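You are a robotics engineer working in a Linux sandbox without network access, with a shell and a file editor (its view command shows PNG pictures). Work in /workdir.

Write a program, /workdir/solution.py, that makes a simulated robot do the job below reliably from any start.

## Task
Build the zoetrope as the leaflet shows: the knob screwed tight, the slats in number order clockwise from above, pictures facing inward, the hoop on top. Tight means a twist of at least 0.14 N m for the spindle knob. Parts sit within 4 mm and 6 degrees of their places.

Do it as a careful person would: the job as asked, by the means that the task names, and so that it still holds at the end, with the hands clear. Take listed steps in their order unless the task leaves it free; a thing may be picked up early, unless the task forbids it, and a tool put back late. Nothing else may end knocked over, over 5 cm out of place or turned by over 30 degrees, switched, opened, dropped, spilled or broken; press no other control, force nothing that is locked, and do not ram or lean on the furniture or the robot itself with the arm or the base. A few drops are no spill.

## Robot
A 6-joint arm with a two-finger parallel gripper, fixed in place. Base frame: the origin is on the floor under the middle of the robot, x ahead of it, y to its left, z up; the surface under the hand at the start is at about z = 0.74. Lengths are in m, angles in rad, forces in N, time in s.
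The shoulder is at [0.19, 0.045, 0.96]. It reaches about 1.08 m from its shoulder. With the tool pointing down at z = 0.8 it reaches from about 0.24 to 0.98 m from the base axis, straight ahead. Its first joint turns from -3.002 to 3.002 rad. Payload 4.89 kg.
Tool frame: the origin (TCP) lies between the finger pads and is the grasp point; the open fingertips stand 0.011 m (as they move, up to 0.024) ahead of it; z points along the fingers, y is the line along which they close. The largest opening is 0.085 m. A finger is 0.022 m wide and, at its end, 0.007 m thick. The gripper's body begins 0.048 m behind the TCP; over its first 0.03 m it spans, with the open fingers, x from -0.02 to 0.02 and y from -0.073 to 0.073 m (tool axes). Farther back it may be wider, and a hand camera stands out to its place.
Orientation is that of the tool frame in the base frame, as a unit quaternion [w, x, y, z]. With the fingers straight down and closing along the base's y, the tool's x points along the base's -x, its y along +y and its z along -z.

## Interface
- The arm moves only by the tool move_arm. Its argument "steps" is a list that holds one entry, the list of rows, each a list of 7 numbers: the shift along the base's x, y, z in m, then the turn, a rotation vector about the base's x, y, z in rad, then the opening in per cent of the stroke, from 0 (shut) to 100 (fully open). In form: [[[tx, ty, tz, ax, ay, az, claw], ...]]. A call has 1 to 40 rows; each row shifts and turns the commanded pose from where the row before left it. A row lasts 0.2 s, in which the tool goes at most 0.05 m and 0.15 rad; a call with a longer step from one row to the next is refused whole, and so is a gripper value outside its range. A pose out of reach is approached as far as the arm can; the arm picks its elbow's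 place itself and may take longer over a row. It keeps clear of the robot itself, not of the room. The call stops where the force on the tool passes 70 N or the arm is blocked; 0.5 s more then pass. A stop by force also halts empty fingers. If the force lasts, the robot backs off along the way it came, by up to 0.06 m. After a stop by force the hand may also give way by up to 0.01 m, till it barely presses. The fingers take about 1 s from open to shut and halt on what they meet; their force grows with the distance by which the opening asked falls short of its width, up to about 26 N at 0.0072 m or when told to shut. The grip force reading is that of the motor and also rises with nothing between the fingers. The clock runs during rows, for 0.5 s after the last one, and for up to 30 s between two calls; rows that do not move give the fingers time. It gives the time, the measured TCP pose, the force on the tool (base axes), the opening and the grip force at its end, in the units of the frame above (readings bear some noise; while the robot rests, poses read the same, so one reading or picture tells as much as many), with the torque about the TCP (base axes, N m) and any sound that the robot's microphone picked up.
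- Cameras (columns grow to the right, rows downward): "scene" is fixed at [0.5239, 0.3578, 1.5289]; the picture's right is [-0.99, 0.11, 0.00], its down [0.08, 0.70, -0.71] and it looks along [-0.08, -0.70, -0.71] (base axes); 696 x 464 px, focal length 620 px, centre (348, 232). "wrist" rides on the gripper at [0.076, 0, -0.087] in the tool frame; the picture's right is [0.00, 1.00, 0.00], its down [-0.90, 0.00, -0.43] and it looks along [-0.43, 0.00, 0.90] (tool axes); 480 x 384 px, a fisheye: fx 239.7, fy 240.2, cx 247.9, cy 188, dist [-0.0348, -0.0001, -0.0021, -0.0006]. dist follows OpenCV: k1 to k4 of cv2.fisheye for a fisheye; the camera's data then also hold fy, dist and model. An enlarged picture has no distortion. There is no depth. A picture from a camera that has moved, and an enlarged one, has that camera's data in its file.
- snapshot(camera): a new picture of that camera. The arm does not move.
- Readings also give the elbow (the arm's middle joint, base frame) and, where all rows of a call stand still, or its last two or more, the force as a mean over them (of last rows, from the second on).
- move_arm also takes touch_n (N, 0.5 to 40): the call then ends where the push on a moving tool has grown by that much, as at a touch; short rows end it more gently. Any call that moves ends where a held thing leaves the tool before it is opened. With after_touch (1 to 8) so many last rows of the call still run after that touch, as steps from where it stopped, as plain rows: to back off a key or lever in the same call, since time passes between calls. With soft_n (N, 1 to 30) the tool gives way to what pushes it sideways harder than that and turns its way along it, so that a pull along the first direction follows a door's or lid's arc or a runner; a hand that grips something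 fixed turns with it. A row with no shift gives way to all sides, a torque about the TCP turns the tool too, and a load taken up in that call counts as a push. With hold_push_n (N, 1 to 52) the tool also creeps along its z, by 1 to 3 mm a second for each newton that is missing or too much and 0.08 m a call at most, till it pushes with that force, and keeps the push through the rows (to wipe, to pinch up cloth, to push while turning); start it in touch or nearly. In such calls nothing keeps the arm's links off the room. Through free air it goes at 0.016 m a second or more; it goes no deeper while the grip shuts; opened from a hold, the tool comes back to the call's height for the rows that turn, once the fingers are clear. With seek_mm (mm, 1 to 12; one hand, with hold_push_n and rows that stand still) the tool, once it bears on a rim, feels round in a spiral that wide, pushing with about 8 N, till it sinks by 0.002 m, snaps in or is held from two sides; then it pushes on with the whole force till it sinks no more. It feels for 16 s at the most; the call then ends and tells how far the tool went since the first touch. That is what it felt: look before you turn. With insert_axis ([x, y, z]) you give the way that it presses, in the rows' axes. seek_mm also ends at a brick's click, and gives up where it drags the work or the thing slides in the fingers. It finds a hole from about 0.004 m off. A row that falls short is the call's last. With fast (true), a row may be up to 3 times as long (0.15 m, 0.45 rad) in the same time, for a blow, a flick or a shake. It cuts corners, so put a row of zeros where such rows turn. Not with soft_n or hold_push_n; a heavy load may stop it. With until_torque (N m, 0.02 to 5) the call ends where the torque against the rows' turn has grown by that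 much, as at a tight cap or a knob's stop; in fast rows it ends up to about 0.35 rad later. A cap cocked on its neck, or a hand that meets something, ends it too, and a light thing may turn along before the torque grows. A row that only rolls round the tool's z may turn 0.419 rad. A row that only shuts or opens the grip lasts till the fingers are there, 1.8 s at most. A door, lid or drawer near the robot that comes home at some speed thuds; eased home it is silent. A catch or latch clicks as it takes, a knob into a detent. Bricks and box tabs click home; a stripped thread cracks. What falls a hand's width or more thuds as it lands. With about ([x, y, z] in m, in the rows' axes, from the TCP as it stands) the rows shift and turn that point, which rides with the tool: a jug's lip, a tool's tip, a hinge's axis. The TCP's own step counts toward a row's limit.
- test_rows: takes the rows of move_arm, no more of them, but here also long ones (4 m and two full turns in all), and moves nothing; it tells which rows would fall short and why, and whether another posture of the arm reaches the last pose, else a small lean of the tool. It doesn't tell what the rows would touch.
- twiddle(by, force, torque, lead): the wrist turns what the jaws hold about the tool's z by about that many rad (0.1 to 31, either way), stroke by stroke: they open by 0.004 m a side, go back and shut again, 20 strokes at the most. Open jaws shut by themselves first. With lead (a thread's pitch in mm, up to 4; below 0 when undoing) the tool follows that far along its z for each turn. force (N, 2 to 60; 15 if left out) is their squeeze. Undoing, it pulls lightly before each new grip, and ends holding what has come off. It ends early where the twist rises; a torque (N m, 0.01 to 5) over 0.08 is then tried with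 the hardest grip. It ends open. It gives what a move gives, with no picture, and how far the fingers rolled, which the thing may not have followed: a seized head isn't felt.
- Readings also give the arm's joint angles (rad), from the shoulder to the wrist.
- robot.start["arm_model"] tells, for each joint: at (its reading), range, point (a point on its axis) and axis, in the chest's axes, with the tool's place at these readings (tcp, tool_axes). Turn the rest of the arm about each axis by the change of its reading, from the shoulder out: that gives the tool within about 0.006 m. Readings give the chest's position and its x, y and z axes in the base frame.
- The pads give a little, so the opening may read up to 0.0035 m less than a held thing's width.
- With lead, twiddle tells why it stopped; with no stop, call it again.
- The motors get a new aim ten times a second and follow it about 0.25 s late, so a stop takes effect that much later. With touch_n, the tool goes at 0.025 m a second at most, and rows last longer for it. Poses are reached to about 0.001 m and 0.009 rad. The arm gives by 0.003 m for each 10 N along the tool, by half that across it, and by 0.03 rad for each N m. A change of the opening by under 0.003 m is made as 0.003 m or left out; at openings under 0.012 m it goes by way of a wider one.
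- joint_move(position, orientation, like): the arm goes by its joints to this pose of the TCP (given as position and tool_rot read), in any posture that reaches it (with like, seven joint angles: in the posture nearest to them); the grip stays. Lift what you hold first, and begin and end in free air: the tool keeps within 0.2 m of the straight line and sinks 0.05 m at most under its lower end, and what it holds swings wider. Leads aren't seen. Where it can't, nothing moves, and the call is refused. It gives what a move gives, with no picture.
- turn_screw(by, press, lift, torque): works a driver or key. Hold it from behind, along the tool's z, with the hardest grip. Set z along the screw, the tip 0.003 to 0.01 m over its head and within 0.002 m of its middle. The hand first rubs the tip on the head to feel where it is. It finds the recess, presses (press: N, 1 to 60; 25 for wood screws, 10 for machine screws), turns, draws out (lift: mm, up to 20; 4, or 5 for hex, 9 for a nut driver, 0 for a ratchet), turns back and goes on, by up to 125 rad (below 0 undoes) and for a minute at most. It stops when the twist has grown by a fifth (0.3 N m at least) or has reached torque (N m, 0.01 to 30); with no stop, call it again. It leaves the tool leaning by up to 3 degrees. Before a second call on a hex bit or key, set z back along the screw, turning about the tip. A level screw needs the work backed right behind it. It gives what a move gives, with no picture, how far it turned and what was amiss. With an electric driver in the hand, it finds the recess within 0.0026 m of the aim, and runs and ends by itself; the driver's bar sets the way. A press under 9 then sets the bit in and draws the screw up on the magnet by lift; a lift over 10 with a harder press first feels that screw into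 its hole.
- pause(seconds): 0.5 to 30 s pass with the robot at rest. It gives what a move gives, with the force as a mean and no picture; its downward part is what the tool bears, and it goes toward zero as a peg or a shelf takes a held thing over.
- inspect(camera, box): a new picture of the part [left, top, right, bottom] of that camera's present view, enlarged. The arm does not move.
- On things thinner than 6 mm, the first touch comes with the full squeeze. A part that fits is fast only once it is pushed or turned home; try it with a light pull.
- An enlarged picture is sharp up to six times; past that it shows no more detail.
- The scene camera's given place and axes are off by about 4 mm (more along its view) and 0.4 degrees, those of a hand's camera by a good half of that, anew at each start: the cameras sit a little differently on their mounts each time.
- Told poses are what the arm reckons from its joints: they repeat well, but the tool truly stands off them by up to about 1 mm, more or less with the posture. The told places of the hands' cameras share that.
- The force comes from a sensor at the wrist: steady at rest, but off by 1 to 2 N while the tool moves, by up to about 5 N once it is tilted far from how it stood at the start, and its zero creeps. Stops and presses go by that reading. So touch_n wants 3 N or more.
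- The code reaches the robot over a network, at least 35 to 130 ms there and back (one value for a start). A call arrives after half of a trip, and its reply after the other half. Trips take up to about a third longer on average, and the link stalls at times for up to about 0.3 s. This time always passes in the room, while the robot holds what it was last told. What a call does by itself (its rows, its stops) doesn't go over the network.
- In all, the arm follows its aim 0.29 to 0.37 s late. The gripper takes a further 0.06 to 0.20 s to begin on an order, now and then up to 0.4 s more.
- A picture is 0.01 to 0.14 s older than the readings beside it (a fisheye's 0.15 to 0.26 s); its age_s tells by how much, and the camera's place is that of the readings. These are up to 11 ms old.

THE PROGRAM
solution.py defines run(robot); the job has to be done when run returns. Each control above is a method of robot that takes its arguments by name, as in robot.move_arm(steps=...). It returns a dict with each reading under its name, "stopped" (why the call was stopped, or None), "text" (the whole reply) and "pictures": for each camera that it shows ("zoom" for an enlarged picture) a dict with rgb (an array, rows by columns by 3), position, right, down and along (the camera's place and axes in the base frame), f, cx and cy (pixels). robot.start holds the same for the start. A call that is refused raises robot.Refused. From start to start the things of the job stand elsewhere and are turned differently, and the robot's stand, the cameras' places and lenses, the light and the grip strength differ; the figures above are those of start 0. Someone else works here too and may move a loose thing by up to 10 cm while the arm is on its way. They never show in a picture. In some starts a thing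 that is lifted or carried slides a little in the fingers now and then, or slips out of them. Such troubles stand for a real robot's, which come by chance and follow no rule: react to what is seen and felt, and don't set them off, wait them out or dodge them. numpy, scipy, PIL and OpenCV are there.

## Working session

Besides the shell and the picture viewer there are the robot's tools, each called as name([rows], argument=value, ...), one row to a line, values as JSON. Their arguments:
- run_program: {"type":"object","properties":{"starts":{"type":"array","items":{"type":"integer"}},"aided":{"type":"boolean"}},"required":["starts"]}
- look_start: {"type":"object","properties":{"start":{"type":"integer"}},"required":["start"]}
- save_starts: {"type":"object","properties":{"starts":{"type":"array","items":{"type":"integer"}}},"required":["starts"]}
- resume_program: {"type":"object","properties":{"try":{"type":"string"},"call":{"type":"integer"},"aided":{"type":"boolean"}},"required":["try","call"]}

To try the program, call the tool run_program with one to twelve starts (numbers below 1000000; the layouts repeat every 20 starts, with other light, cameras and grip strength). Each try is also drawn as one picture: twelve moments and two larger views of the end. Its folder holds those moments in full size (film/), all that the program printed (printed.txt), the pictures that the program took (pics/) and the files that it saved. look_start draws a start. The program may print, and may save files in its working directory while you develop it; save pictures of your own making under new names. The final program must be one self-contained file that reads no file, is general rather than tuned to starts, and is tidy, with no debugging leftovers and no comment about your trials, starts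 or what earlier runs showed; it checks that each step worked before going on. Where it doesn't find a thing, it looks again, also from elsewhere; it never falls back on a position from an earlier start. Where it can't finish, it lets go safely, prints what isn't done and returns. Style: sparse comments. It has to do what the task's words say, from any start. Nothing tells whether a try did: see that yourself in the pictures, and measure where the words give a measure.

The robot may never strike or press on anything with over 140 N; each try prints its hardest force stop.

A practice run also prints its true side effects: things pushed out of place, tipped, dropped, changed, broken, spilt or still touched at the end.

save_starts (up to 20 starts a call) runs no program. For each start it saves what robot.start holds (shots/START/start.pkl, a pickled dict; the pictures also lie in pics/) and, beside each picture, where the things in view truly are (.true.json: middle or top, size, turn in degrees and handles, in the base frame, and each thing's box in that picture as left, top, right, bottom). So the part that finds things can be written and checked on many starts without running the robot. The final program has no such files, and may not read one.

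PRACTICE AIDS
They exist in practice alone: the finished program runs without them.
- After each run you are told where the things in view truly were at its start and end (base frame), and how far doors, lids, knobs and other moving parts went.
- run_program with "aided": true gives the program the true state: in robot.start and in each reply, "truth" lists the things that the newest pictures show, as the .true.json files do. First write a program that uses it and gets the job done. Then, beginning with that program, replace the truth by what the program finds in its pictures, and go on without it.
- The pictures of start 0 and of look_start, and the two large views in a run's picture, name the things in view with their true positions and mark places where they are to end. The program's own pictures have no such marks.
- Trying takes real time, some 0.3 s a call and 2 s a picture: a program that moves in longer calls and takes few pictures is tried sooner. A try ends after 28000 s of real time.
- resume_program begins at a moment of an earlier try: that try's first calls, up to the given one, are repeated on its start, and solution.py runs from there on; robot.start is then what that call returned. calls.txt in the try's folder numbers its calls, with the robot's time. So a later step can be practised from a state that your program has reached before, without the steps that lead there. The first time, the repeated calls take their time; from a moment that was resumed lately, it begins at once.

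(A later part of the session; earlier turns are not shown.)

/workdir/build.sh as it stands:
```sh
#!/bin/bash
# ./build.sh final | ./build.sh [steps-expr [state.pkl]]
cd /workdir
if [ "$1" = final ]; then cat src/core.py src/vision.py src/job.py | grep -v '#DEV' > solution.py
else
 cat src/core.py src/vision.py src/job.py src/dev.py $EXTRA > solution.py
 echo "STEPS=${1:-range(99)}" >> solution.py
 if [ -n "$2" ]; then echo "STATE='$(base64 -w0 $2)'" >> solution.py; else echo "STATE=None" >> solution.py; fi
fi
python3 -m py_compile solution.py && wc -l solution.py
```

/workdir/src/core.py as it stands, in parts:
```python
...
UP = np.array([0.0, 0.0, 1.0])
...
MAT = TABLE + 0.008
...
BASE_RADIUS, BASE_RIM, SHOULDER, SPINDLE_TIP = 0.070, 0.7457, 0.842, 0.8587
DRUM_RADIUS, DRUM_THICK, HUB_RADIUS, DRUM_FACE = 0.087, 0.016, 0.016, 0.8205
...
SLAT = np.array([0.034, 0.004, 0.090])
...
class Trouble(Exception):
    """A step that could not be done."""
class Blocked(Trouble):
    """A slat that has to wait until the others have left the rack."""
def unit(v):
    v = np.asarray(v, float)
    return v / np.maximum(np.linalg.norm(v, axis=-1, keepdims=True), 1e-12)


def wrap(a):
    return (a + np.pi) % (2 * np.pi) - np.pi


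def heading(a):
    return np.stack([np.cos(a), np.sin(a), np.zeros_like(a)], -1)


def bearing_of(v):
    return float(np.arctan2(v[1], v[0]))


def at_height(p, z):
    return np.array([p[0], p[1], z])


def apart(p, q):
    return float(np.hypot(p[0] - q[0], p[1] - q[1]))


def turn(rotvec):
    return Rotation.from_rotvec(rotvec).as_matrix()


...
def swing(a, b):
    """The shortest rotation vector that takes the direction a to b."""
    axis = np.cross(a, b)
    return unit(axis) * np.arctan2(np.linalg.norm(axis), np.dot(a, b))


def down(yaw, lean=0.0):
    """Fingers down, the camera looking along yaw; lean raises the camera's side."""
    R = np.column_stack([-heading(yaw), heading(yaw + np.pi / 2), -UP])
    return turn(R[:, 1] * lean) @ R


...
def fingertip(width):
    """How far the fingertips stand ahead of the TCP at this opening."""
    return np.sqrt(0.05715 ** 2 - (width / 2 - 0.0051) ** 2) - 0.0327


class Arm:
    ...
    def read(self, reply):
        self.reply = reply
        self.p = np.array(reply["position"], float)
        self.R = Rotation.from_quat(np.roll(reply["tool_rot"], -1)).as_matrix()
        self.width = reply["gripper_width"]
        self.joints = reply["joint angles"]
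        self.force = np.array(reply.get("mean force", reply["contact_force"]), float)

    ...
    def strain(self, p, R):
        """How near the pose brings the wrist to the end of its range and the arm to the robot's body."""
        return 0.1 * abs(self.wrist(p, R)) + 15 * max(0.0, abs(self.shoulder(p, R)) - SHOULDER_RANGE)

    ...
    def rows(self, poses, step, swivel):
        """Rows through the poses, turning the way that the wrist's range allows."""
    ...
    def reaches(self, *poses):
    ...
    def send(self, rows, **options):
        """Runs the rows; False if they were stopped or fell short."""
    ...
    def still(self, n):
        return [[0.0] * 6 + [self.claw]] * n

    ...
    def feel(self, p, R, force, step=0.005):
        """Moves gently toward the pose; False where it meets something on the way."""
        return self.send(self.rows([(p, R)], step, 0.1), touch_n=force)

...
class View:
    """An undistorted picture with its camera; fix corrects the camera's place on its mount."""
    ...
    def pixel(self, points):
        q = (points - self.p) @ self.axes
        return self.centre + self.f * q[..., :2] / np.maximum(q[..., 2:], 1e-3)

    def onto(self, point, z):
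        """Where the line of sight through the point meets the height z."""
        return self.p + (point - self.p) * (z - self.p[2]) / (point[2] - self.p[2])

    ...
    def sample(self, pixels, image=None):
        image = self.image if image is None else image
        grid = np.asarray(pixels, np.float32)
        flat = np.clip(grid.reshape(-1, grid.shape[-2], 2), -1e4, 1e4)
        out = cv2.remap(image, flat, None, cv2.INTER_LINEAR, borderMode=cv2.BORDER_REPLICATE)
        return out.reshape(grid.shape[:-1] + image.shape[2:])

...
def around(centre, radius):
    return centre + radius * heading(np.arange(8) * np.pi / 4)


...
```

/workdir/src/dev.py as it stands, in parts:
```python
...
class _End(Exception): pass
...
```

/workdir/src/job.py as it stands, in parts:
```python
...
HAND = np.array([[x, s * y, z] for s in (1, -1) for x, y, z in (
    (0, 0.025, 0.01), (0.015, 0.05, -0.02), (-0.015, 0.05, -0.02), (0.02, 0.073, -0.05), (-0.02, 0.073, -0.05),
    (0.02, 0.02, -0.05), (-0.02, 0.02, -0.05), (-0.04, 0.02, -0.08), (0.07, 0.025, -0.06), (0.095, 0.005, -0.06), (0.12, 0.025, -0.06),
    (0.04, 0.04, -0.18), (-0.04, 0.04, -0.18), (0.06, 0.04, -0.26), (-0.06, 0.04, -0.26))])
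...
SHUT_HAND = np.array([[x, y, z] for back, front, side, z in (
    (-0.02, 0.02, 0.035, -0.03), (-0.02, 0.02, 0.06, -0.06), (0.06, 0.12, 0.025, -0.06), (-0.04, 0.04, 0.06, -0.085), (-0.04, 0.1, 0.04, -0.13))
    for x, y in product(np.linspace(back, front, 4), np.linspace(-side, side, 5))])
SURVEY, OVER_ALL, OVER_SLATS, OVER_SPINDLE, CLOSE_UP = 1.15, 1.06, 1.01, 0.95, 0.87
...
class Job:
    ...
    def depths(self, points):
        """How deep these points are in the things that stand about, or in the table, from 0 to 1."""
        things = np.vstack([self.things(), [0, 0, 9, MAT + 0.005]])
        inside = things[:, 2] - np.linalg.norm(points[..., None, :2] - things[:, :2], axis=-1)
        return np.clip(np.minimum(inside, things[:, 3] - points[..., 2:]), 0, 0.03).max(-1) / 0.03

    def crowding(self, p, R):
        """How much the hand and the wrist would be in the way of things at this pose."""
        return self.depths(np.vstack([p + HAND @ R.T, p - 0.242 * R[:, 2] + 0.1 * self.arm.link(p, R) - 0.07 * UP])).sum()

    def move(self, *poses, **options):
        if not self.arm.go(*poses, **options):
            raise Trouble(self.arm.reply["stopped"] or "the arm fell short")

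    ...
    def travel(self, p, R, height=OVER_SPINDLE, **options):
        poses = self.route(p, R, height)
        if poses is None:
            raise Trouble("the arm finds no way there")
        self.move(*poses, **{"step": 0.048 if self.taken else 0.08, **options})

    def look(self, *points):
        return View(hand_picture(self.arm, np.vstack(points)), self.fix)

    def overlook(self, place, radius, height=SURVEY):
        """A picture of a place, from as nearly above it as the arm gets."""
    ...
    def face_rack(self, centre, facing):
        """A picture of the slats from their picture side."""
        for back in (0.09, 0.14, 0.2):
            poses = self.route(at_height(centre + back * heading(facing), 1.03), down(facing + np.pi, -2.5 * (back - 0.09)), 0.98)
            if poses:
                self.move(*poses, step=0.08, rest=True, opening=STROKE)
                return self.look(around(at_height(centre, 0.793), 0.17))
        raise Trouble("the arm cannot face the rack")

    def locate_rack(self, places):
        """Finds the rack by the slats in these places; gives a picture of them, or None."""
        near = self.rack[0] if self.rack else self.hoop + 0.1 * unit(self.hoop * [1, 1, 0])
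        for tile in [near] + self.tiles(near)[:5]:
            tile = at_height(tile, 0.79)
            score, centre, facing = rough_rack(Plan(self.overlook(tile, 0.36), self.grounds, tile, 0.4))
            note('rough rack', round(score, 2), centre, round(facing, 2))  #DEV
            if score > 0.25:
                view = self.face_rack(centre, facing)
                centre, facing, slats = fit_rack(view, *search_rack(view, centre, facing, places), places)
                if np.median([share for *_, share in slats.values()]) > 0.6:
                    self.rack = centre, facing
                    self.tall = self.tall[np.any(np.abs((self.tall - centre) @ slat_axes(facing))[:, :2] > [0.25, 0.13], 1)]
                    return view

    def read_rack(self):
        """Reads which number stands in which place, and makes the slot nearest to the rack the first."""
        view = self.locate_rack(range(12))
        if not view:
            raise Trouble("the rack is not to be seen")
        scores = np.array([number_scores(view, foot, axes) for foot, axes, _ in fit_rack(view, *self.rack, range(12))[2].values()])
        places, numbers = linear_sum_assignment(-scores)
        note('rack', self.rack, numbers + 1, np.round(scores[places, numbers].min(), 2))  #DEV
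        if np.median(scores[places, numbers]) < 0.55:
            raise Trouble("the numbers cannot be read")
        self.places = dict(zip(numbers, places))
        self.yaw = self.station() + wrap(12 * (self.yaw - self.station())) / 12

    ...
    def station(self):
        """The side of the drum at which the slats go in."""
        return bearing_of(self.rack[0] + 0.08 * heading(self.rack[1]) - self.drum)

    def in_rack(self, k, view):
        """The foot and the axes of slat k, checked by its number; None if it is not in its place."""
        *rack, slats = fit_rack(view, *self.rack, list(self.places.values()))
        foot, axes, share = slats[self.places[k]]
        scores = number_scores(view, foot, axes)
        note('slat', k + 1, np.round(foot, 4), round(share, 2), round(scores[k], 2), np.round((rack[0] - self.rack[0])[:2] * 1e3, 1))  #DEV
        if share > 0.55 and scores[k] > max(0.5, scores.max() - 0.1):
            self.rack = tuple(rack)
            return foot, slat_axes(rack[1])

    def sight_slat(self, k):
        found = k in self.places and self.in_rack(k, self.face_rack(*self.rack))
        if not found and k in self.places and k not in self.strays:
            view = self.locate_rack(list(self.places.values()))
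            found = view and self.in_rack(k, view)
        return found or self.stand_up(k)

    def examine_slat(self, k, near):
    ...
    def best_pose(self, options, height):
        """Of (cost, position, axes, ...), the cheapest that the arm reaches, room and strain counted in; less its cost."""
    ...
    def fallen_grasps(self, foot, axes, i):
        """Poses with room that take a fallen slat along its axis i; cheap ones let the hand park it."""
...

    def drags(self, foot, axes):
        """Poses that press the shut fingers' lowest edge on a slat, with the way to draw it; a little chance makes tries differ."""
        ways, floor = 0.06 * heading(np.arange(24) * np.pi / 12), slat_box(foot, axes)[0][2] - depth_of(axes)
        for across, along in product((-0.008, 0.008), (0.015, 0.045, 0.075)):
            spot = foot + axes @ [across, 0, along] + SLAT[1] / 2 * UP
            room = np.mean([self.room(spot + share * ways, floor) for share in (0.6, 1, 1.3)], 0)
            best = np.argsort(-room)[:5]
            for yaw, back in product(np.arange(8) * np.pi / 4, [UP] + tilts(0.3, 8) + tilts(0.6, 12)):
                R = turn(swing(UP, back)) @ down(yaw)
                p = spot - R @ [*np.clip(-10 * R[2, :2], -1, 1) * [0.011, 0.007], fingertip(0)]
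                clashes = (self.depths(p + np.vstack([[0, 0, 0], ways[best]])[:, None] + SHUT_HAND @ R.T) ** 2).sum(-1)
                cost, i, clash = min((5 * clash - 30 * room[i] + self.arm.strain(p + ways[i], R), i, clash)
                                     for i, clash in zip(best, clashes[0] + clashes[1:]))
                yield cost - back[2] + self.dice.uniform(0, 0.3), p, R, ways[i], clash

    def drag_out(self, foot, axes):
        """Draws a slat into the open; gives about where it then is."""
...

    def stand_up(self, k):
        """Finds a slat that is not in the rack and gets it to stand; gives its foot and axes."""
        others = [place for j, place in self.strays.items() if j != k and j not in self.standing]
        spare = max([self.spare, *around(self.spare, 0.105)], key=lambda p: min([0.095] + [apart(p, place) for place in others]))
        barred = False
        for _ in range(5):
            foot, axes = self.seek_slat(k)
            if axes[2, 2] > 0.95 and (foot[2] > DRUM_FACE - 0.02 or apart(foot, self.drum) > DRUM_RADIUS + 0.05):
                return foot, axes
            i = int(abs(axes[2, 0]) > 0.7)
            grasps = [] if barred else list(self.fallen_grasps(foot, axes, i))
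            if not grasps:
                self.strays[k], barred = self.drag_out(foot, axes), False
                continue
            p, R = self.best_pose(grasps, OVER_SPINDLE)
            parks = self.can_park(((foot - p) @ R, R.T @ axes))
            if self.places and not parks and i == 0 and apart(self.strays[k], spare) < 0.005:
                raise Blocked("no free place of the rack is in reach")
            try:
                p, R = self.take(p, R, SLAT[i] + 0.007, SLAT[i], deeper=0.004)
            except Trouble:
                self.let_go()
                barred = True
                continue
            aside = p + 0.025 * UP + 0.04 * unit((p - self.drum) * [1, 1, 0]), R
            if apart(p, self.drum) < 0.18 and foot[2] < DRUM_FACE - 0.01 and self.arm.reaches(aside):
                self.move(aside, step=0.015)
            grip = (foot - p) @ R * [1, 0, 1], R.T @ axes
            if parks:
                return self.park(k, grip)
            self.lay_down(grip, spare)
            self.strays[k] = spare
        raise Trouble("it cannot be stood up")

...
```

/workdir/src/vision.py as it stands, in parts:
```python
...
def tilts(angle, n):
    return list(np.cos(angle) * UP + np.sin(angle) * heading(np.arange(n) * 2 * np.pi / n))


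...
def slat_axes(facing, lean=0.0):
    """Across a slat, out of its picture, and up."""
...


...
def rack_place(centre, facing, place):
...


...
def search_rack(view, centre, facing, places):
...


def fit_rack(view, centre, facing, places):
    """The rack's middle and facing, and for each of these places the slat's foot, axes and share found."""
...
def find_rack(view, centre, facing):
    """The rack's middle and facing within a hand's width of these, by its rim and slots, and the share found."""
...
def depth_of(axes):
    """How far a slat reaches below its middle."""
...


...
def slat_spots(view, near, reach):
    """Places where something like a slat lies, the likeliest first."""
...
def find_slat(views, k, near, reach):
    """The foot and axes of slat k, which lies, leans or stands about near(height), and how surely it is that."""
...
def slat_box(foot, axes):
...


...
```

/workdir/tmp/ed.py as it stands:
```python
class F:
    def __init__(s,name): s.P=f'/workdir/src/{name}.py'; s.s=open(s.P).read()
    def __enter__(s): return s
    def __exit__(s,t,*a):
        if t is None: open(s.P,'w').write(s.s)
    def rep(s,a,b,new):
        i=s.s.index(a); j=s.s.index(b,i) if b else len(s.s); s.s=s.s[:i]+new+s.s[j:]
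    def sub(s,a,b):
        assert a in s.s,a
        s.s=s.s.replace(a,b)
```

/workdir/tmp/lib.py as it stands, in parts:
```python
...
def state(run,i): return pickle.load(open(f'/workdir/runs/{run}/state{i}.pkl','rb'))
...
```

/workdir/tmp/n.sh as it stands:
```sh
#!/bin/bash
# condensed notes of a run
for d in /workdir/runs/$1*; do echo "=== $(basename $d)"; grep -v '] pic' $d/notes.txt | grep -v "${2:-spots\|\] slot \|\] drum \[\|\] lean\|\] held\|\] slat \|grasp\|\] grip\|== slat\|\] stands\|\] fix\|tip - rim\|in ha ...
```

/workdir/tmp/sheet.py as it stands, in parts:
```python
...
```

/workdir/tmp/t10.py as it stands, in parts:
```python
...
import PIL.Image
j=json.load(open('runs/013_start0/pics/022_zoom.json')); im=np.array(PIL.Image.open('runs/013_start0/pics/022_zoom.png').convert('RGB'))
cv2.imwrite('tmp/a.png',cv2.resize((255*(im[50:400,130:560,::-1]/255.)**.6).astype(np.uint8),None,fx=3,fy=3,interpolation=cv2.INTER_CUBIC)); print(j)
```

View /workdir/tmp/a.png

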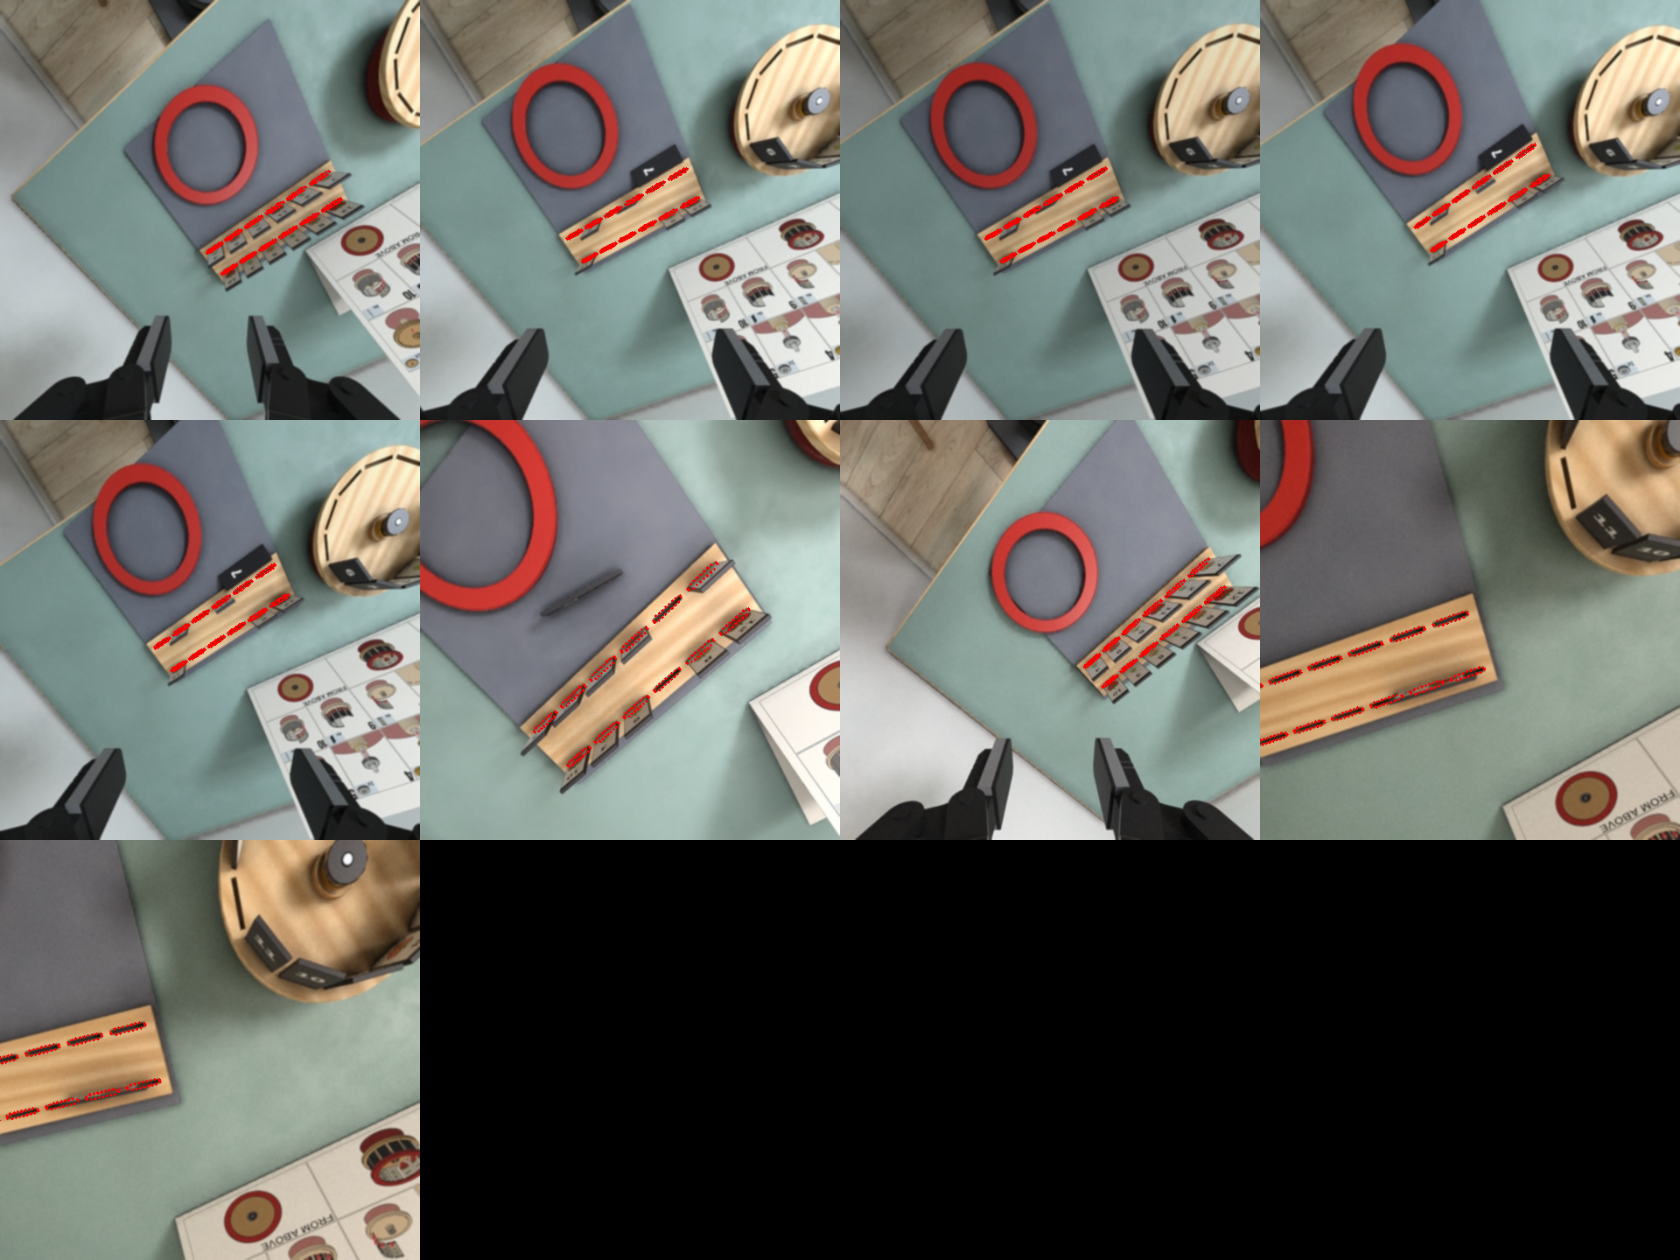

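```bash
cd /workdir/tmp; cat > e.py <<'E'
from ed import F
with F('job') as f:
    f.sub('''            if score > 0.25:
                view = self.face_rack(centre, facing)
                centre, facing, slats = fit_rack(view, *search_rack(view, centre, facing, places), places)
                if np.median([share for *_, share in slats.values()]) > 0.6:
''','''            view = score > 0.25 and self.face_rack(centre, facing)
            if view:
                centre, facing, slats = fit_rack(view, *search_rack(view, centre, facing, places), places)
                if np.median([share for *_, share in slats.values()]) > 0.6:
''')
    f.sub('''        """A picture of the slats from their picture side."""''','''        """A picture of the slats from their picture side, if the arm gets there."""''')
    f.sub('''                return self.look(around(at_height(centre, 0.793), 0.17))
        raise Trouble("the arm cannot face the rack")
''','''                return self.look(around(at_height(centre, 0.793), 0.17))
''')
    f.sub('''    def read_rack(self):''','''    def follow_rack(self):
        """Allows that the rack was moved, and with it the hoop on the same mat."""
        centre, facing, share = find_rack(self.overlook(self.rack[0], 0.26), *self.rack)
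        note('follow', np.round((centre - self.rack[0]) * 1e3, 1), round(facing - self.rack[1], 3), round(share, 2))  #DEV
        if share > 0.6:
            self.hoop = centre + turn((facing - self.rack[1]) * UP) @ (self.hoop - self.rack[0])
            self.rack = centre, facing
        elif self.places:
            self.locate_rack(list(self.places.values()))

    def read_rack(self):''')
    f.sub('''    def in_rack(self, k, view):
        """The foot and the axes of slat k, checked by its number; None if it is not in its place."""
''','''    def in_rack(self, k):
        """The foot and the axes of slat k, checked by its number; None if it is not seen in its place."""
        view = k in self.places and self.face_rack(*self.rack)
        if not view:
            return None
''')
    f.sub('''        found = k in self.places and self.in_rack(k, self.face_rack(*self.rack))
        if not found and k in self.places and k not in self.strays:
            view = self.locate_rack(list(self.places.values()))
            found = view and self.in_rack(k, view)
        return found or self.stand_up(k)
''','''        found = self.in_rack(k)
        if not found:
            before = self.rack[0]
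            self.follow_rack()
            found = (k not in self.strays or apart(before, self.rack[0]) > 0.004) and self.in_rack(k)
        return found or self.stand_up(k)
''')
s=open('../src/job.py').read()
a=s.index('    def drags(self'); b=s.index('    def stand_up(self')
s=s[:a]+'''    def strokes(self, foot, axes):
        """Poses that set the shut fingers on a slat to draw it, or behind its end to push it; a little chance makes tries differ."""
        centre = slat_box(foot, axes)[0]
        floor, push_cost = centre[2] - depth_of(axes), self.dice.uniform(-1.5, 1.5) + (1 if abs(axes[2, 1]) > 0.985 else -1)
        for across, along in product((-0.008, 0.008), (-0.016, 0.015, 0.045, 0.075, 0.106)):
            spot, pushes = foot + axes @ [across, 0, along] + SLAT[1] / 2 * UP, not 0 < along < SLAT[2]
            if pushes:
                ahead = np.sign(SLAT[2] / 2 - along) * axes[:, 2]
                spot, lead, backs = at_height(spot, floor), centre + 0.02 * ahead, [UP] + tilts(0.2, 4)
                ways = 0.08 * heading(bearing_of(ahead) + np.arange(-2, 3) * 0.2)
                extra = push_cost + 300 * max(0.0, -0.01 - self.room(spot, MAT) / 3)
            else:
                lead, backs, ways, extra = spot, [UP] + tilts(0.3, 8) + tilts(0.6, 12), 0.06 * heading(np.arange(24) * np.pi / 12), 0
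            room = np.mean([self.room(lead + share * ways, floor) for share in (0.6, 1, 1.3)], 0)
            best = np.argsort(-room)[:5]
            for yaw, back in product(bearing_of(axes[:, 2]) + np.arange(8) * np.pi / 4, backs):
                R = turn(swing(UP, back)) @ down(yaw)
                p = spot - R @ [*np.clip(-10 * R[2, :2], -1, 1) * [0.011, 0.007] * (not pushes), fingertip(0)]
                clashes = (self.depths(p + np.vstack([[0, 0, 0], ways[best]])[:, None] + SHUT_HAND @ R.T) ** 2).sum(-1)
                cost, i, clash = min((5 * clash - 30 * room[i] + self.arm.strain(p + ways[i], R), i, clash)
                                     for i, clash in zip(best, clashes[0] + clashes[1:]))
                yield cost + extra - back[2] + self.dice.uniform(0, 0.3), p, R, ways[i], clash, pushes

    def free_slat(self, foot, axes):
        """Draws or pushes a slat into the open; gives about where it then is."""
        arm, centre = self.arm, slat_box(foot, axes)[0]
        p, R, way, clash, pushes = self.best_pose(sorted(self.strokes(foot, axes), key=lambda stroke: stroke[0])[:100], OVER_SPINDLE)
        if self.places and clash > 0.4 and apart(p, self.drum) > 0.075:
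            raise Blocked("the other slats hem it in")
        self.travel(p - 0.035 * R[:, 2], R, opening=0)
        arm.feel(p - (0.001 if pushes else 0.008) * UP, R, 4, 0.003)
        note('push' if pushes else 'drag', np.round((arm.p - p) * 1e3, 1), np.round(arm.force, 1), np.round(way, 3), round(clash, 2))  #DEV
        if not pushes:
            arm.send(arm.still(3) + arm.rows([(arm.aim[0] + way, R)], 0.005, 0.1), hold_push_n=4, insert_axis=[0, 0, -1])
        elif arm.p[2] < p[2] + 0.005:
            self.move((at_height(p, max(p[2], arm.p[2]) + 0.0012), R))
            arm.feel(arm.aim[0] + way, R, 4)
        note('stroked', np.round((arm.p - p) * 1e3, 1), np.round(arm.force, 1))  #DEV
        moved = (arm.p - p) * [1, 1, 0]
        self.move((arm.p + 0.03 * UP, R), step=0.01)
        self.follow_rack()
        return centre + 0.8 * moved

    def lift_clear(self, grip):
        """Moves the slat that was just picked up aside, to where the hand and the slat can rise freely."""
        p, R = self.arm.aim
        slat = grip[0] + np.array(list(product((-0.017, 0.017), [0], np.linspace(0, SLAT[2], 4)))) @ grip[1].T
        body = p + np.vstack([HAND, slat]) @ R.T
        shifts = 0.005 * UP + np.vstack([[0, 0, 0]] + [far * heading(np.arange(16) * np.pi / 8) for far in (0.02, 0.04)])
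        passed = np.stack([shifts / 2] + [shifts + rise * UP for rise in (0, 0.02, 0.05)], 1)
        costs = self.depths(body + passed[:, :, None]).sum((1, 2)) + 5 * np.linalg.norm(shifts, axis=1)
        for shift in shifts[np.argsort(costs)[:6]]:
            if self.arm.reaches((p + shift, R)):
                note('clear', np.round(shift, 3), round(costs.min(), 2), round(costs[0], 2))  #DEV
                return self.move((p + shift, R), step=0.015)

'''+s[b:]
open('../src/job.py','w').write(s)
with F('job') as f:
    f.sub('self.drag_out(foot, axes)','self.free_slat(foot, axes)')
    f.sub('''            aside = p + 0.025 * UP + 0.04 * unit((p - self.drum) * [1, 1, 0]), R
            if apart(p, self.drum) < 0.18 and foot[2] < DRUM_FACE - 0.01 and self.arm.reaches(aside):
                self.move(aside, step=0.015)
            grip = (foot - p) @ R * [1, 0, 1], R.T @ axes
''','''            grip = (foot - p) @ R * [1, 0, 1], R.T @ axes
            self.lift_clear(grip)
''')
E
python3 e.py; grep -n "face_rack\|in_rack(" ../src/job.py; cat > t9.py <<'E'
from lib import *
note=lambda *a:None
def load(run,n):
    f=f'../runs/{run}/pics/{n}_zoom'; j=json.load(open(f+'.json')); j['rgb']=np.array(PIL.Image.open(f+'.png').convert('RGB')); return View(j)
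class R:
    start=dict(position=[.3,-.5,1],tool_rot=[0,0,1,0],gripper_width=.08,contact_force=[0,0,0]); start['joint angles']=[0]*7
job=Job(R); job.drum=np.array([.402,-.41,DRUM_FACE]); job.base=at_height(job.drum,BASE_RIM); job.rack=np.array([.226,-.645,MAT]),np.radians(138); job.hoop=np.array([.075,-.59,.76])
job.yaw=job.station()+5*np.pi/6; job.standing=set(range(6)); job.can_approach=lambda *a:True
ax=slat_axes(job.rack[1]); pl=lambda x:[round(float(v),3) for v in x@ax]
for ns,k,near,places in (((645,648),6,(.25,-.54),{8:1,10:3,9:6,7:10,11:11}),((367,371),4,(.32,-.52),{8:1,10:3,9:6,7:10,11:11,6:5,5:8})):
    job.places=places
    print('place 0,5 to drum',[round(apart(rack_place(*job.rack,i),job.drum),2) for i in (0,5)])
    vs=[load('059_start93',n) for n in ns]; foot,axes,sure=find_slat(vs,k,partial(at_height,near),.042); c=slat_box(foot,axes)[0]
    print('slat',pl(c-job.rack[0]),axes[2].round(2),round(sure,2),'long',pl(axes[:,2]))
    for t in range(5):
        t0=time.time(); p,Rr,way,clash,pushes=job.best_pose(sorted(job.strokes(foot,axes),key=lambda s:s[0])[:100],.9)
        print(pushes,'at',pl(p-c),'way',pl(way),'z',pl(Rr[:,2]),'x',pl(Rr[:,0]),round(clash,2),round(time.time()-t0,1))
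    g=list(job.fallen_grasps(foot,axes,0)); print(len(g),'grasps')
    if g:
        p,Rr=job.best_pose(g,.9); print('grasp at',pl(p-c),'z',pl(Rr[:,2]),'x',pl(Rr[:,0]),'crowd',job.crowding(p,Rr),'slat7 at',pl(rack_place(*job.rack,5)-p))
        job.arm.aim=p+.02*UP,Rr; job.arm.reaches=lambda *a:True; job.move=lambda a,**k:print('clear',pl(a[0]-p)); note=print; job.lift_clear(((foot-p)@Rr,Rr.T@axes)); note=lambda *a:None
E
python3 t9.py
```

```text
558:    def face_rack(self, centre, facing):
573:            view = score > 0.25 and self.face_rack(centre, facing)
611:    def in_rack(self, k):
613:        view = k in self.places and self.face_rack(*self.rack)
625:        found = self.in_rack(k)
629:            found = (k not in self.strays or apart(before, self.rack[0]) > 0.004) and self.in_rack(k)
place 0,5 to drum [0.4, 0.18]
slat [0.085, 0.059, 0.006] [-0.39 -0.92 -0.02] 0.56 long [-1.0, -0.003, -0.015]
pose -1.75 lean -0.13 crowd 0.02 [ 0.193 -0.579  0.768]
True at [-0.057, 0.01, 0.015] way [0.074, 0.031, 0.0] z [-0.148, -0.133, -0.98] x [-0.013, 0.991, -0.132] 0.02 2.1
pose -1.51 lean 0.2 crowd 0.0 [ 0.254 -0.51   0.78 ]
False at [0.035, 0.011, 0.026] way [0.053, 0.027, 0.0] z [0.295, -0.015, -0.955] x [0.675, 0.711, 0.197] 0.0 2.0
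pose -3.5 lean -0.15 crowd 0.0 [ 0.188 -0.583  0.768]
True at [-0.064, 0.011, 0.015] way [0.074, 0.031, 0.0] z [0.133, -0.148, -0.98] x [0.007, 0.989, -0.148] 0.01 2.0
pose -2.69 lean -0.13 crowd 0.02 [ 0.193 -0.579  0.768]
True at [-0.057, 0.01, 0.015] way [0.074, 0.031, 0.0] z [-0.148, -0.133, -0.98] x [-0.013, 0.991, -0.132] 0.02 2.0
pose -2.67 lean -0.15 crowd 0.0 [ 0.188 -0.583  0.768]
True at [-0.064, 0.011, 0.015] way [0.074, 0.031, 0.0] z [0.133, -0.148, -0.98] x [0.007, 0.989, -0.148] 0.01 2.0
31 grasps
pose 0.16 lean 0.79 crowd 0.14 [ 0.236 -0.534  0.773]
grasp at [0.004, 0.008, 0.019] z [0.774, -0.252, -0.58] x [0.633, 0.303, 0.713] crowd 0.14399779799753992 slat7 at [0.024, -0.039, -0.025]
clear [0.008 0.018 0.005] 0.11 1.25
clear [0.019, 0.007, 0.025]
place 0,5 to drum [0.4, 0.18]
slat [0.177, 0.04, 0.005] [0.02 0.96 0.27] 0.45 long [-0.959, -0.085, 0.269]
pose -1.62 lean 0.35 crowd 0.0 [ 0.305 -0.478  0.781]
False at [0.0, 0.014, 0.029] way [0.003, 0.06, 0.0] z [0.378, -0.42, -0.825] x [0.926, 0.166, 0.339] 0.0 2.3
pose -1.6 lean 0.35 crowd 0.0 [ 0.305 -0.478  0.781]
False at [0.0, 0.014, 0.029] way [0.003, 0.06, 0.0] z [0.378, -0.42, -0.825] x [0.926, 0.166, 0.339] 0.0 2.2
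pose -1.44 lean 0.35 crowd 0.0 [ 0.305 -0.478  0.781]
False at [0.0, 0.014, 0.029] way [0.003, 0.06, 0.0] z [0.378, -0.42, -0.825] x [0.926, 0.166, 0.339] 0.0 2.2
pose -1.41 lean 0.35 crowd 0.0 [ 0.305 -0.478  0.781]
False at [0.0, 0.014, 0.029] way [0.003, 0.06, 0.0] z [0.378, -0.42, -0.825] x [0.926, 0.166, 0.339] 0.0 2.2
pose -1.39 lean 0.35 crowd 0.0 [ 0.305 -0.478  0.781]
False at [0.0, 0.014, 0.029] way [0.003, 0.06, 0.0] z [0.378, -0.42, -0.825] x [0.926, 0.166, 0.339] 0.0 2.3
6 grasps
pose -0.15 lean -0.2 crowd 0.06 [ 0.309 -0.494  0.779]
grasp at [-0.009, -0.0, 0.027] z [0.198, -0.003, -0.98] x [-0.976, -0.097, -0.197] crowd 0.057033575960356575 slat7 at [-0.055, -0.012, -0.031]
clear [-0.037  0.015  0.005] 2.9 6.24
clear [-0.013, 0.038, 0.025]
```

```bash
cd /workdir; cat > src/x_drop5.py <<'E'
NO_TWIDDLE=True
DROPS={1:0,3:1.0}
_bring=Job.bring_slat; _grasps=Job.fallen_grasps; BAR=[]
def fallen_grasps(self,*a):
    if BAR: BAR.pop(); self.dice=np.random.default_rng(3); return []
    return _grasps(self,*a)
Job.fallen_grasps=fallen_grasps
def bring_slat(self,grip,angle):
    k=round(wrap(self.yaw-angle)/(np.pi/6))%12; arm=self.arm
    if k not in DROPS: return _bring(self,grip,angle)
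    s=DROPS.pop(k)
    if s==0:
        ax=slat_axes(self.rack[1]); foot=rack_place(*self.rack,self.places[k])+ax@[0.04,0.034,0.012]
        R=slat_axes(self.rack[1],0.1)@turn([0,-0.45,0])@grip[1].T
        p=foot-R@grip[0]; self.move((at_height(p,arm.p[2]),R),(p,R),step=.03,rest=True); arm.grip(0.012); self.move((p+.08*UP,R)); BAR.append(1)
    else:
        def cut(*poses,**o):
            rows=arm.rows(poses,0.048,0.36); d=np.cumsum([np.hypot(r[0],r[1]) for r in rows]); n=int(np.searchsorted(d,s*d[-1]-1e-9))
            for r in rows[max(n-1,0):]: r[6]=24.
            arm.claw=24.; arm.send(rows[:n+2],fast=True); return True
        arm.go=cut; _bring(self,grip,angle); del arm.go
    arm.grip(0); raise Trouble('dropped on purpose')
Job.bring_slat=bring_slat
_up=Job.stand_up
def lay_down(self,*a): note('would lay down'); raise _End()
_free=Job.free_slat; FREED=[]
def free_slat(self,*a):
    FREED.append(1)
    if len(FREED)>6: raise _End()
    return _free(self,*a)
Job.free_slat=free_slat
Job.can_park=lambda self,grip: False
_ld=Job.lay_down
def lay_down(self,grip,place):
    _ld(self,grip,place); raise Blocked('laid down')
Job.lay_down=lay_down
LIMIT=330
E
EXTRA=src/x_drop5.py ./build.sh '[7,9,11]' runs/042_start129/state7.pkl
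```

```text
2073 solution.py
```

resume_program(try="042_start129", call=188, aided=true)

```text
start 129: the program ran to its end; ended at 690 s after 330 calls; force stops 0; side effects: none; picture: runs/060_start129/film.png
truly, at the start (base frame, m): wooden column middle [0.499, -0.441, 0.763], turned 103.0 degrees; brass collar middle [0.624, -0.247, 0.752], turned -70.0 degrees; ball bearing middle [0.614, -0.408, 0.744], turned -8.0 degrees; drum floor middle [0.439, -0.24, 0.762], turned 49.0 degrees; brass collar middle [0.196, -0.37, 0.744], turned 76.0 degrees; picture slat middle [0.134, -0.762, 0.793], turned -132.0 degrees; picture slat middle [0.122, -0.692, 0.793], turned -132.0 degrees; picture slat middle [0.074, -0.829, 0.793], turned -132.0 degrees; picture slat middle [0.003, -0.826, 0.793], turned -132.0 degrees; picture slat middle [0.063, -0.759, 0.793], turned -132.0 degrees; picture slat middle [0.104, -0.796, 0.793], turned -132.0 degrees; picture slat middle [0.152, -0.658, 0.793], turned -132.0 degrees; picture slat middle [0.163, -0.728, 0.793], turned -132.0 degrees; picture slat middle [0.033, -0.793, 0.793], turned -132.0 degrees; picture slat middle [0.044, -0.863, 0.793], turned -132.0 degrees; picture slat middle [0.092, -0.725, 0.793], turned -132.0 degrees
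truly, at the end (base frame, m): brass collar middle [0.261, -0.481, 0.838], turned -78.0 degrees; drum floor middle [0.26, -0.481, 0.819], turned 1.0 degrees; picture slat middle [0.134, -0.762, 0.793], turned -132.0 degrees; picture slat middle [0.438, -0.24, 0.75], turned 15.0 degrees; picture slat middle [0.075, -0.83, 0.793], turned -132.0 degrees; picture slat middle [0.179, -0.439, 0.785], turned 61.0 degrees; picture slat middle [0.063, -0.76, 0.793], turned -132.0 degrees; picture slat middle [0.104, -0.796, 0.793], turned -132.0 degrees; picture slat middle [0.153, -0.659, 0.793], turned -132.0 degrees; picture slat middle [0.164, -0.729, 0.793], turned -132.0 degrees; picture slat middle [0.034, -0.793, 0.793], turned -132.0 degrees; picture slat middle [0.045, -0.863, 0.793], turned -132.0 degrees; picture slat middle [0.093, -0.726, 0.793], turned -132.0 degrees; picture slat middle [0.194, -0.695, 0.793], turned -132.0 degrees; top hoop middle [-0.084, -0.631, 0.755], turned -55.0 degrees; spindle knob middle [0.261, -0.481, 0.858], turned 135.0 degrees
Trouble with slat 2: dropped on purpose
Trouble with slat 2: laid down
Trouble with slat 4: dropped on purpose
limit
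```

```bash
cd /workdir; tmp/n.sh 060 'zzzz\|spots\|slots\|count'; ls runs/060_start129/pics | grep png | sed 's/_zoom.png//' | sort -n | tr '\n' ' '
```

```text
=== 060_start129
0,0 == reading the slats' numbers 239
3,1 rough rack 0.7 [ 0.0877 -0.7532 0.748 ] 2.42
6,2 rack (array([ 0.0975, -0.7592, 0.748 ]), np.float64(2.4199639239850286)) [ 4 9 5 11 2 7 10 3 6 1
6,2 == slat 2 244
9,3 slat 2 [ 0.1215 -0.6904 0.748 ] 1.0 0.89 [ 0.1 -0. ]
16,3 grip 0.0039 [ 0.1 -0.2 -0.8] [-0.5 1. 0.3]
18,3 lean 0 0
22,3 TROUBLE dropped on purpose
25,3 == slat 2 264
31,5 slat 2 [ 0.1229 -0.6892 0.748 ] 0.41 0.27 [ 0.1 -0.1]
34,6 follow [-1.5 -0.5 0. ] 0.001 0.76
40,8 loose [ 0.0742 -0.6694 0.7504] [-0. -1. 0.016] 0.66
47,10 loose [ 0.0735 -0.6697 0.7531] [-0.015 -0.999 0.044] 0.62
49,10 pose -2.63 lean -0.18 crowd 0.0 [ 0.09 -0.645 0.78 ]
52,10 drag [-0. 1.6 -2.2] [0. 0.9 0.7] [0. 0.06 0. ] 0.0
53,10 stroked [-0.1 61.4 -6.4] [-0.3 -1.4 4.2]
54,10 ASTRAY [-0.1 0.3 -5.9] {}
58,11 follow [0.1 0.2 0. ] -0.0 0.78
65,13 loose [ 0.0738 -0.653 0.7504] [-0.002 -1. 0.01 ] 0.73
71,15 loose [ 0.0736 -0.653 0.7499] [-0.003 -1. 0.014] 0.8
73,15 pose 2.73 lean 0.17 crowd 0.16 [ 0.078 -0.648 0.772]
77,15 grip 0.034 [0.5 0.1 0.2] [0.8 1. 2. ]
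79,15 clear [-0.008 0.018 0.005] 0.18 0.27
82,15 pose 0.14 lean 0.17 crowd 0.0 [ 0.437 -0.233 0.773]
87,15 TROUBLE laid down
89,15 == slat 4 360
95,17 slat 4 [ 0.0024 -0.8259 0.748 ] 1.0 0.9 [1.3 0.1]
102,17 grip 0.0039 [-0.4 -0. 0.2] [-0.5 1.6 0.4]
104,17 lean 0 0
106,17 TROUBLE dropped on purpose
109,17 == slat 4 382
115,19 slat 4 [ 0.0036 -0.8263 0.748 ] 0.32 0.12 [ 0.8 -0.2]
118,20 follow [-0.8 -0.4 0. ] 0.004 0.79
124,22 loose [ 0.2279 -0.4011 0.7998] [-0.078 -0.422 0.903] 0.25
130,24 loose [ 0.2219 -0.4148 0.78 ] [-0.035 -0.445 0.895] 0.21
139,27 loose [ 0.279 -0.2124 0.7603] [-0.997 -0.004 -0.081] 0.29
145,29 loose [ 0.2895 -0.2274 0.7418] [-0. 1. 0.008] 0.11
153,31 ASTRAY [ 1.2 -1.8 0. ] {'fast': True}
158,33 loose [ 0.1199 -0.2465 0.8029] [0. 0.343 0.939] 0.16
164,35 loose [ 0.2387 -0.4156 0.7738] [-1. 0.004 0.015] 0.14
170,37 loose [ 0.3327 -0.4524 0.7863] [-0.171 -0.397 -0.902] 0.2
210,38 ASTRAY [1.6 1.2 0.7] {'fast': True}
218,41 loose [ 0.2948 -0.2928 0.757 ] [-1. 0. 0.] 0.23
224,43 loose [ 0.3058 -0.2743 0.8036] [ 0.158 -0.332 -0.93 ] 0.18
230,45 loose [ 0.239 -0.4142 0.765 ] [-1. -0.011 -0.001] 0.19
239,48 loose [ 0.2079 -0.4332 0.7812] [-0.019 -0.419 -0.908] 0.07
248,51 loose [ 0.3365 -0.4268 0.7882] [0.152 0.494 0.856] 0.19
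255,53 loose [ 0.5616 -0.5549 0.7825] [ 0.213 0.442 -0.872] 0.2
264,56 loose [ 0.4128 -0.7154 0.7913] [-0.14 -0.399 -0.906] 0.25
270,58 loose [ 0.4254 -0.715 0.8087] [-0.111 0.416 0.902] 0.26
276,60 loose [ 0.1929 -0.7118 0.7628] [-1. 0.015 0.011] 0.21
217 220 223 226 247 250 253 256 260 264 267 279 284 287 290 293 316 319 337 340 343 346 349 353 356 359 363 366 369 372 375 379 383 386 390 393 396 400 431 442 446 449 452 455 458 461 465 468 471 474 478 481 484 488 491 495 498 501 504 507 511 521 
```

```bash
cd /workdir; P=runs/060_start129/pics; python3 tmp/sheet.py 6,300,300 $(for n in 256 260 264 267 284 290 337 346 349 353 356 359 363 366 369 372 375 379 383 386 390 393 396 400; do echo $P/${n}_zoom.png; done)
```

```text
(no output)
```

View /workdir/tmp/a.png

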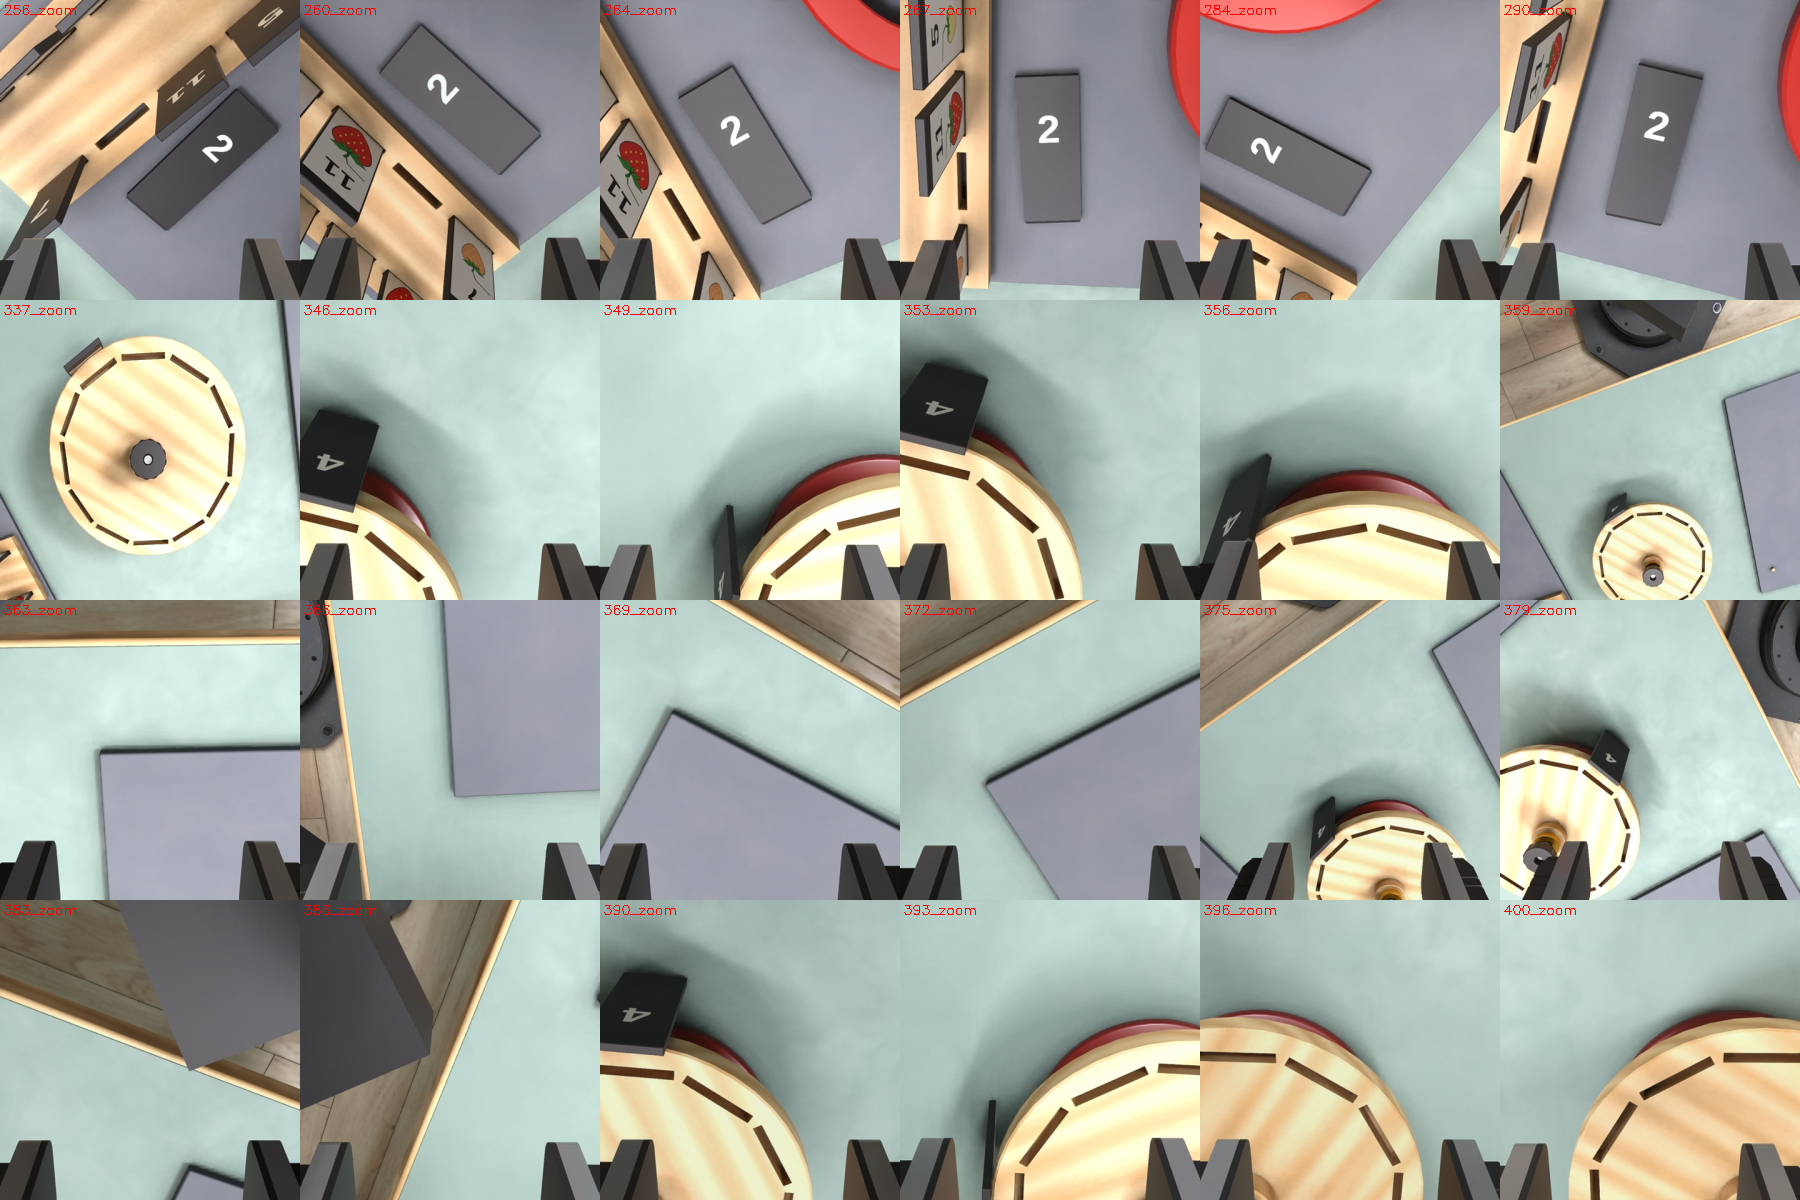

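```bash
cd /workdir/tmp; cat > t10.py <<'E'
from lib import *
note=lambda *a:None
fix=state('060_start129',9)['fix']
def load(n,run='060_start129'):
    f=f'../runs/{run}/pics/{n}_zoom'; j=json.load(open(f+'.json')); j['rgb']=np.array(PIL.Image.open(f+'.png').convert('RGB')); return View(j,fix)
true=np.array([.179,-.439,.785]); last=np.array([.215,-.39,MAT])
def ink(view,foot,axes):
    side = 1 if (view.p - foot) @ axes[:, 1] > 0 else -1
    size, height = (1.0, 0.0675) if side > 0 else (1.36, 0.0595)
    x, z = np.meshgrid(np.arange(27, -28, -1) * 0.0005 * size * side, height + np.arange(23, -23, -1) * 0.0005 * size)
    a = view.sample(view.pixel(foot + np.stack([x, np.full_like(x, side * SLAT[1] / 2), z], -1) @ axes.T)).mean(-1)
    return round(float((a-cv2.GaussianBlur(a,(0,0),4))[12:-12,16:-16].std()),1)
def show(r,v): return np.round((r[0]+.045*r[1][:,2]-true)*1e3).astype(int),np.round(r[1][2],2),round(r[2],2),'ink',ink(v,*r[:2])
for n in sys.argv[1:]:
    v=load(n); t=time.time(); s=slat_spots(v,last,0.22)[:10]; t1=time.time()-t; d=[round(apart(v.onto(p,.785),true),3) for p in s]
    fits=[find_slat([v],3,partial(v.onto,p),0.012) for p in s]; o=np.argsort([-f[2] for f in fits])[:2]
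    print(n,'rank',np.argmin(d),min(d),round(t1,1),round(time.time()-t,1)); [print('    ',i,*show(fits[i],v)) for i in o]
    print('    at truth',*show(find_slat([v],3,partial(v.onto,true),0.012),v),flush=True)
E
python3 t10.py 359 375 > o1.txt & python3 t10.py 379 > o2.txt; wait; cat o1.txt o2.txt
```

```text
359 rank 7 0.049 2.2 14.1
     8 [ 83 212   8] [ 0.24 -0.01  0.97] 0.45 ink 1.6
     3 [-69 134  81] [ 0.09 -0.01 -1.  ] 0.23 ink 0.7
    at truth [-1  2  0] [-0.02 -0.09  1.  ] 0.66 ink 12.3
375 rank 1 0.029 1.9 13.6
     5 [-14 204  20] [ 0.01 -0.01 -1.  ] 0.39 ink 1.6
     8 [82 46 18] [ 0.11  0.38 -0.92] 0.37 ink 1.7
    at truth [-1  6  6] [-0.01 -0.08  1.  ] 0.65 ink 18.4
379 rank 1 0.035 2.3 14.2
     7 [125 -51  16] [ 0.06 -0.35  0.93] 0.38 ink 10.5
     3 [ 77 190   7] [ 0.04 -0.01  1.  ] 0.3 ink 19.7
    at truth [-2  3  0] [ 0.01 -0.07  1.  ] 0.64 ink 24.0
```

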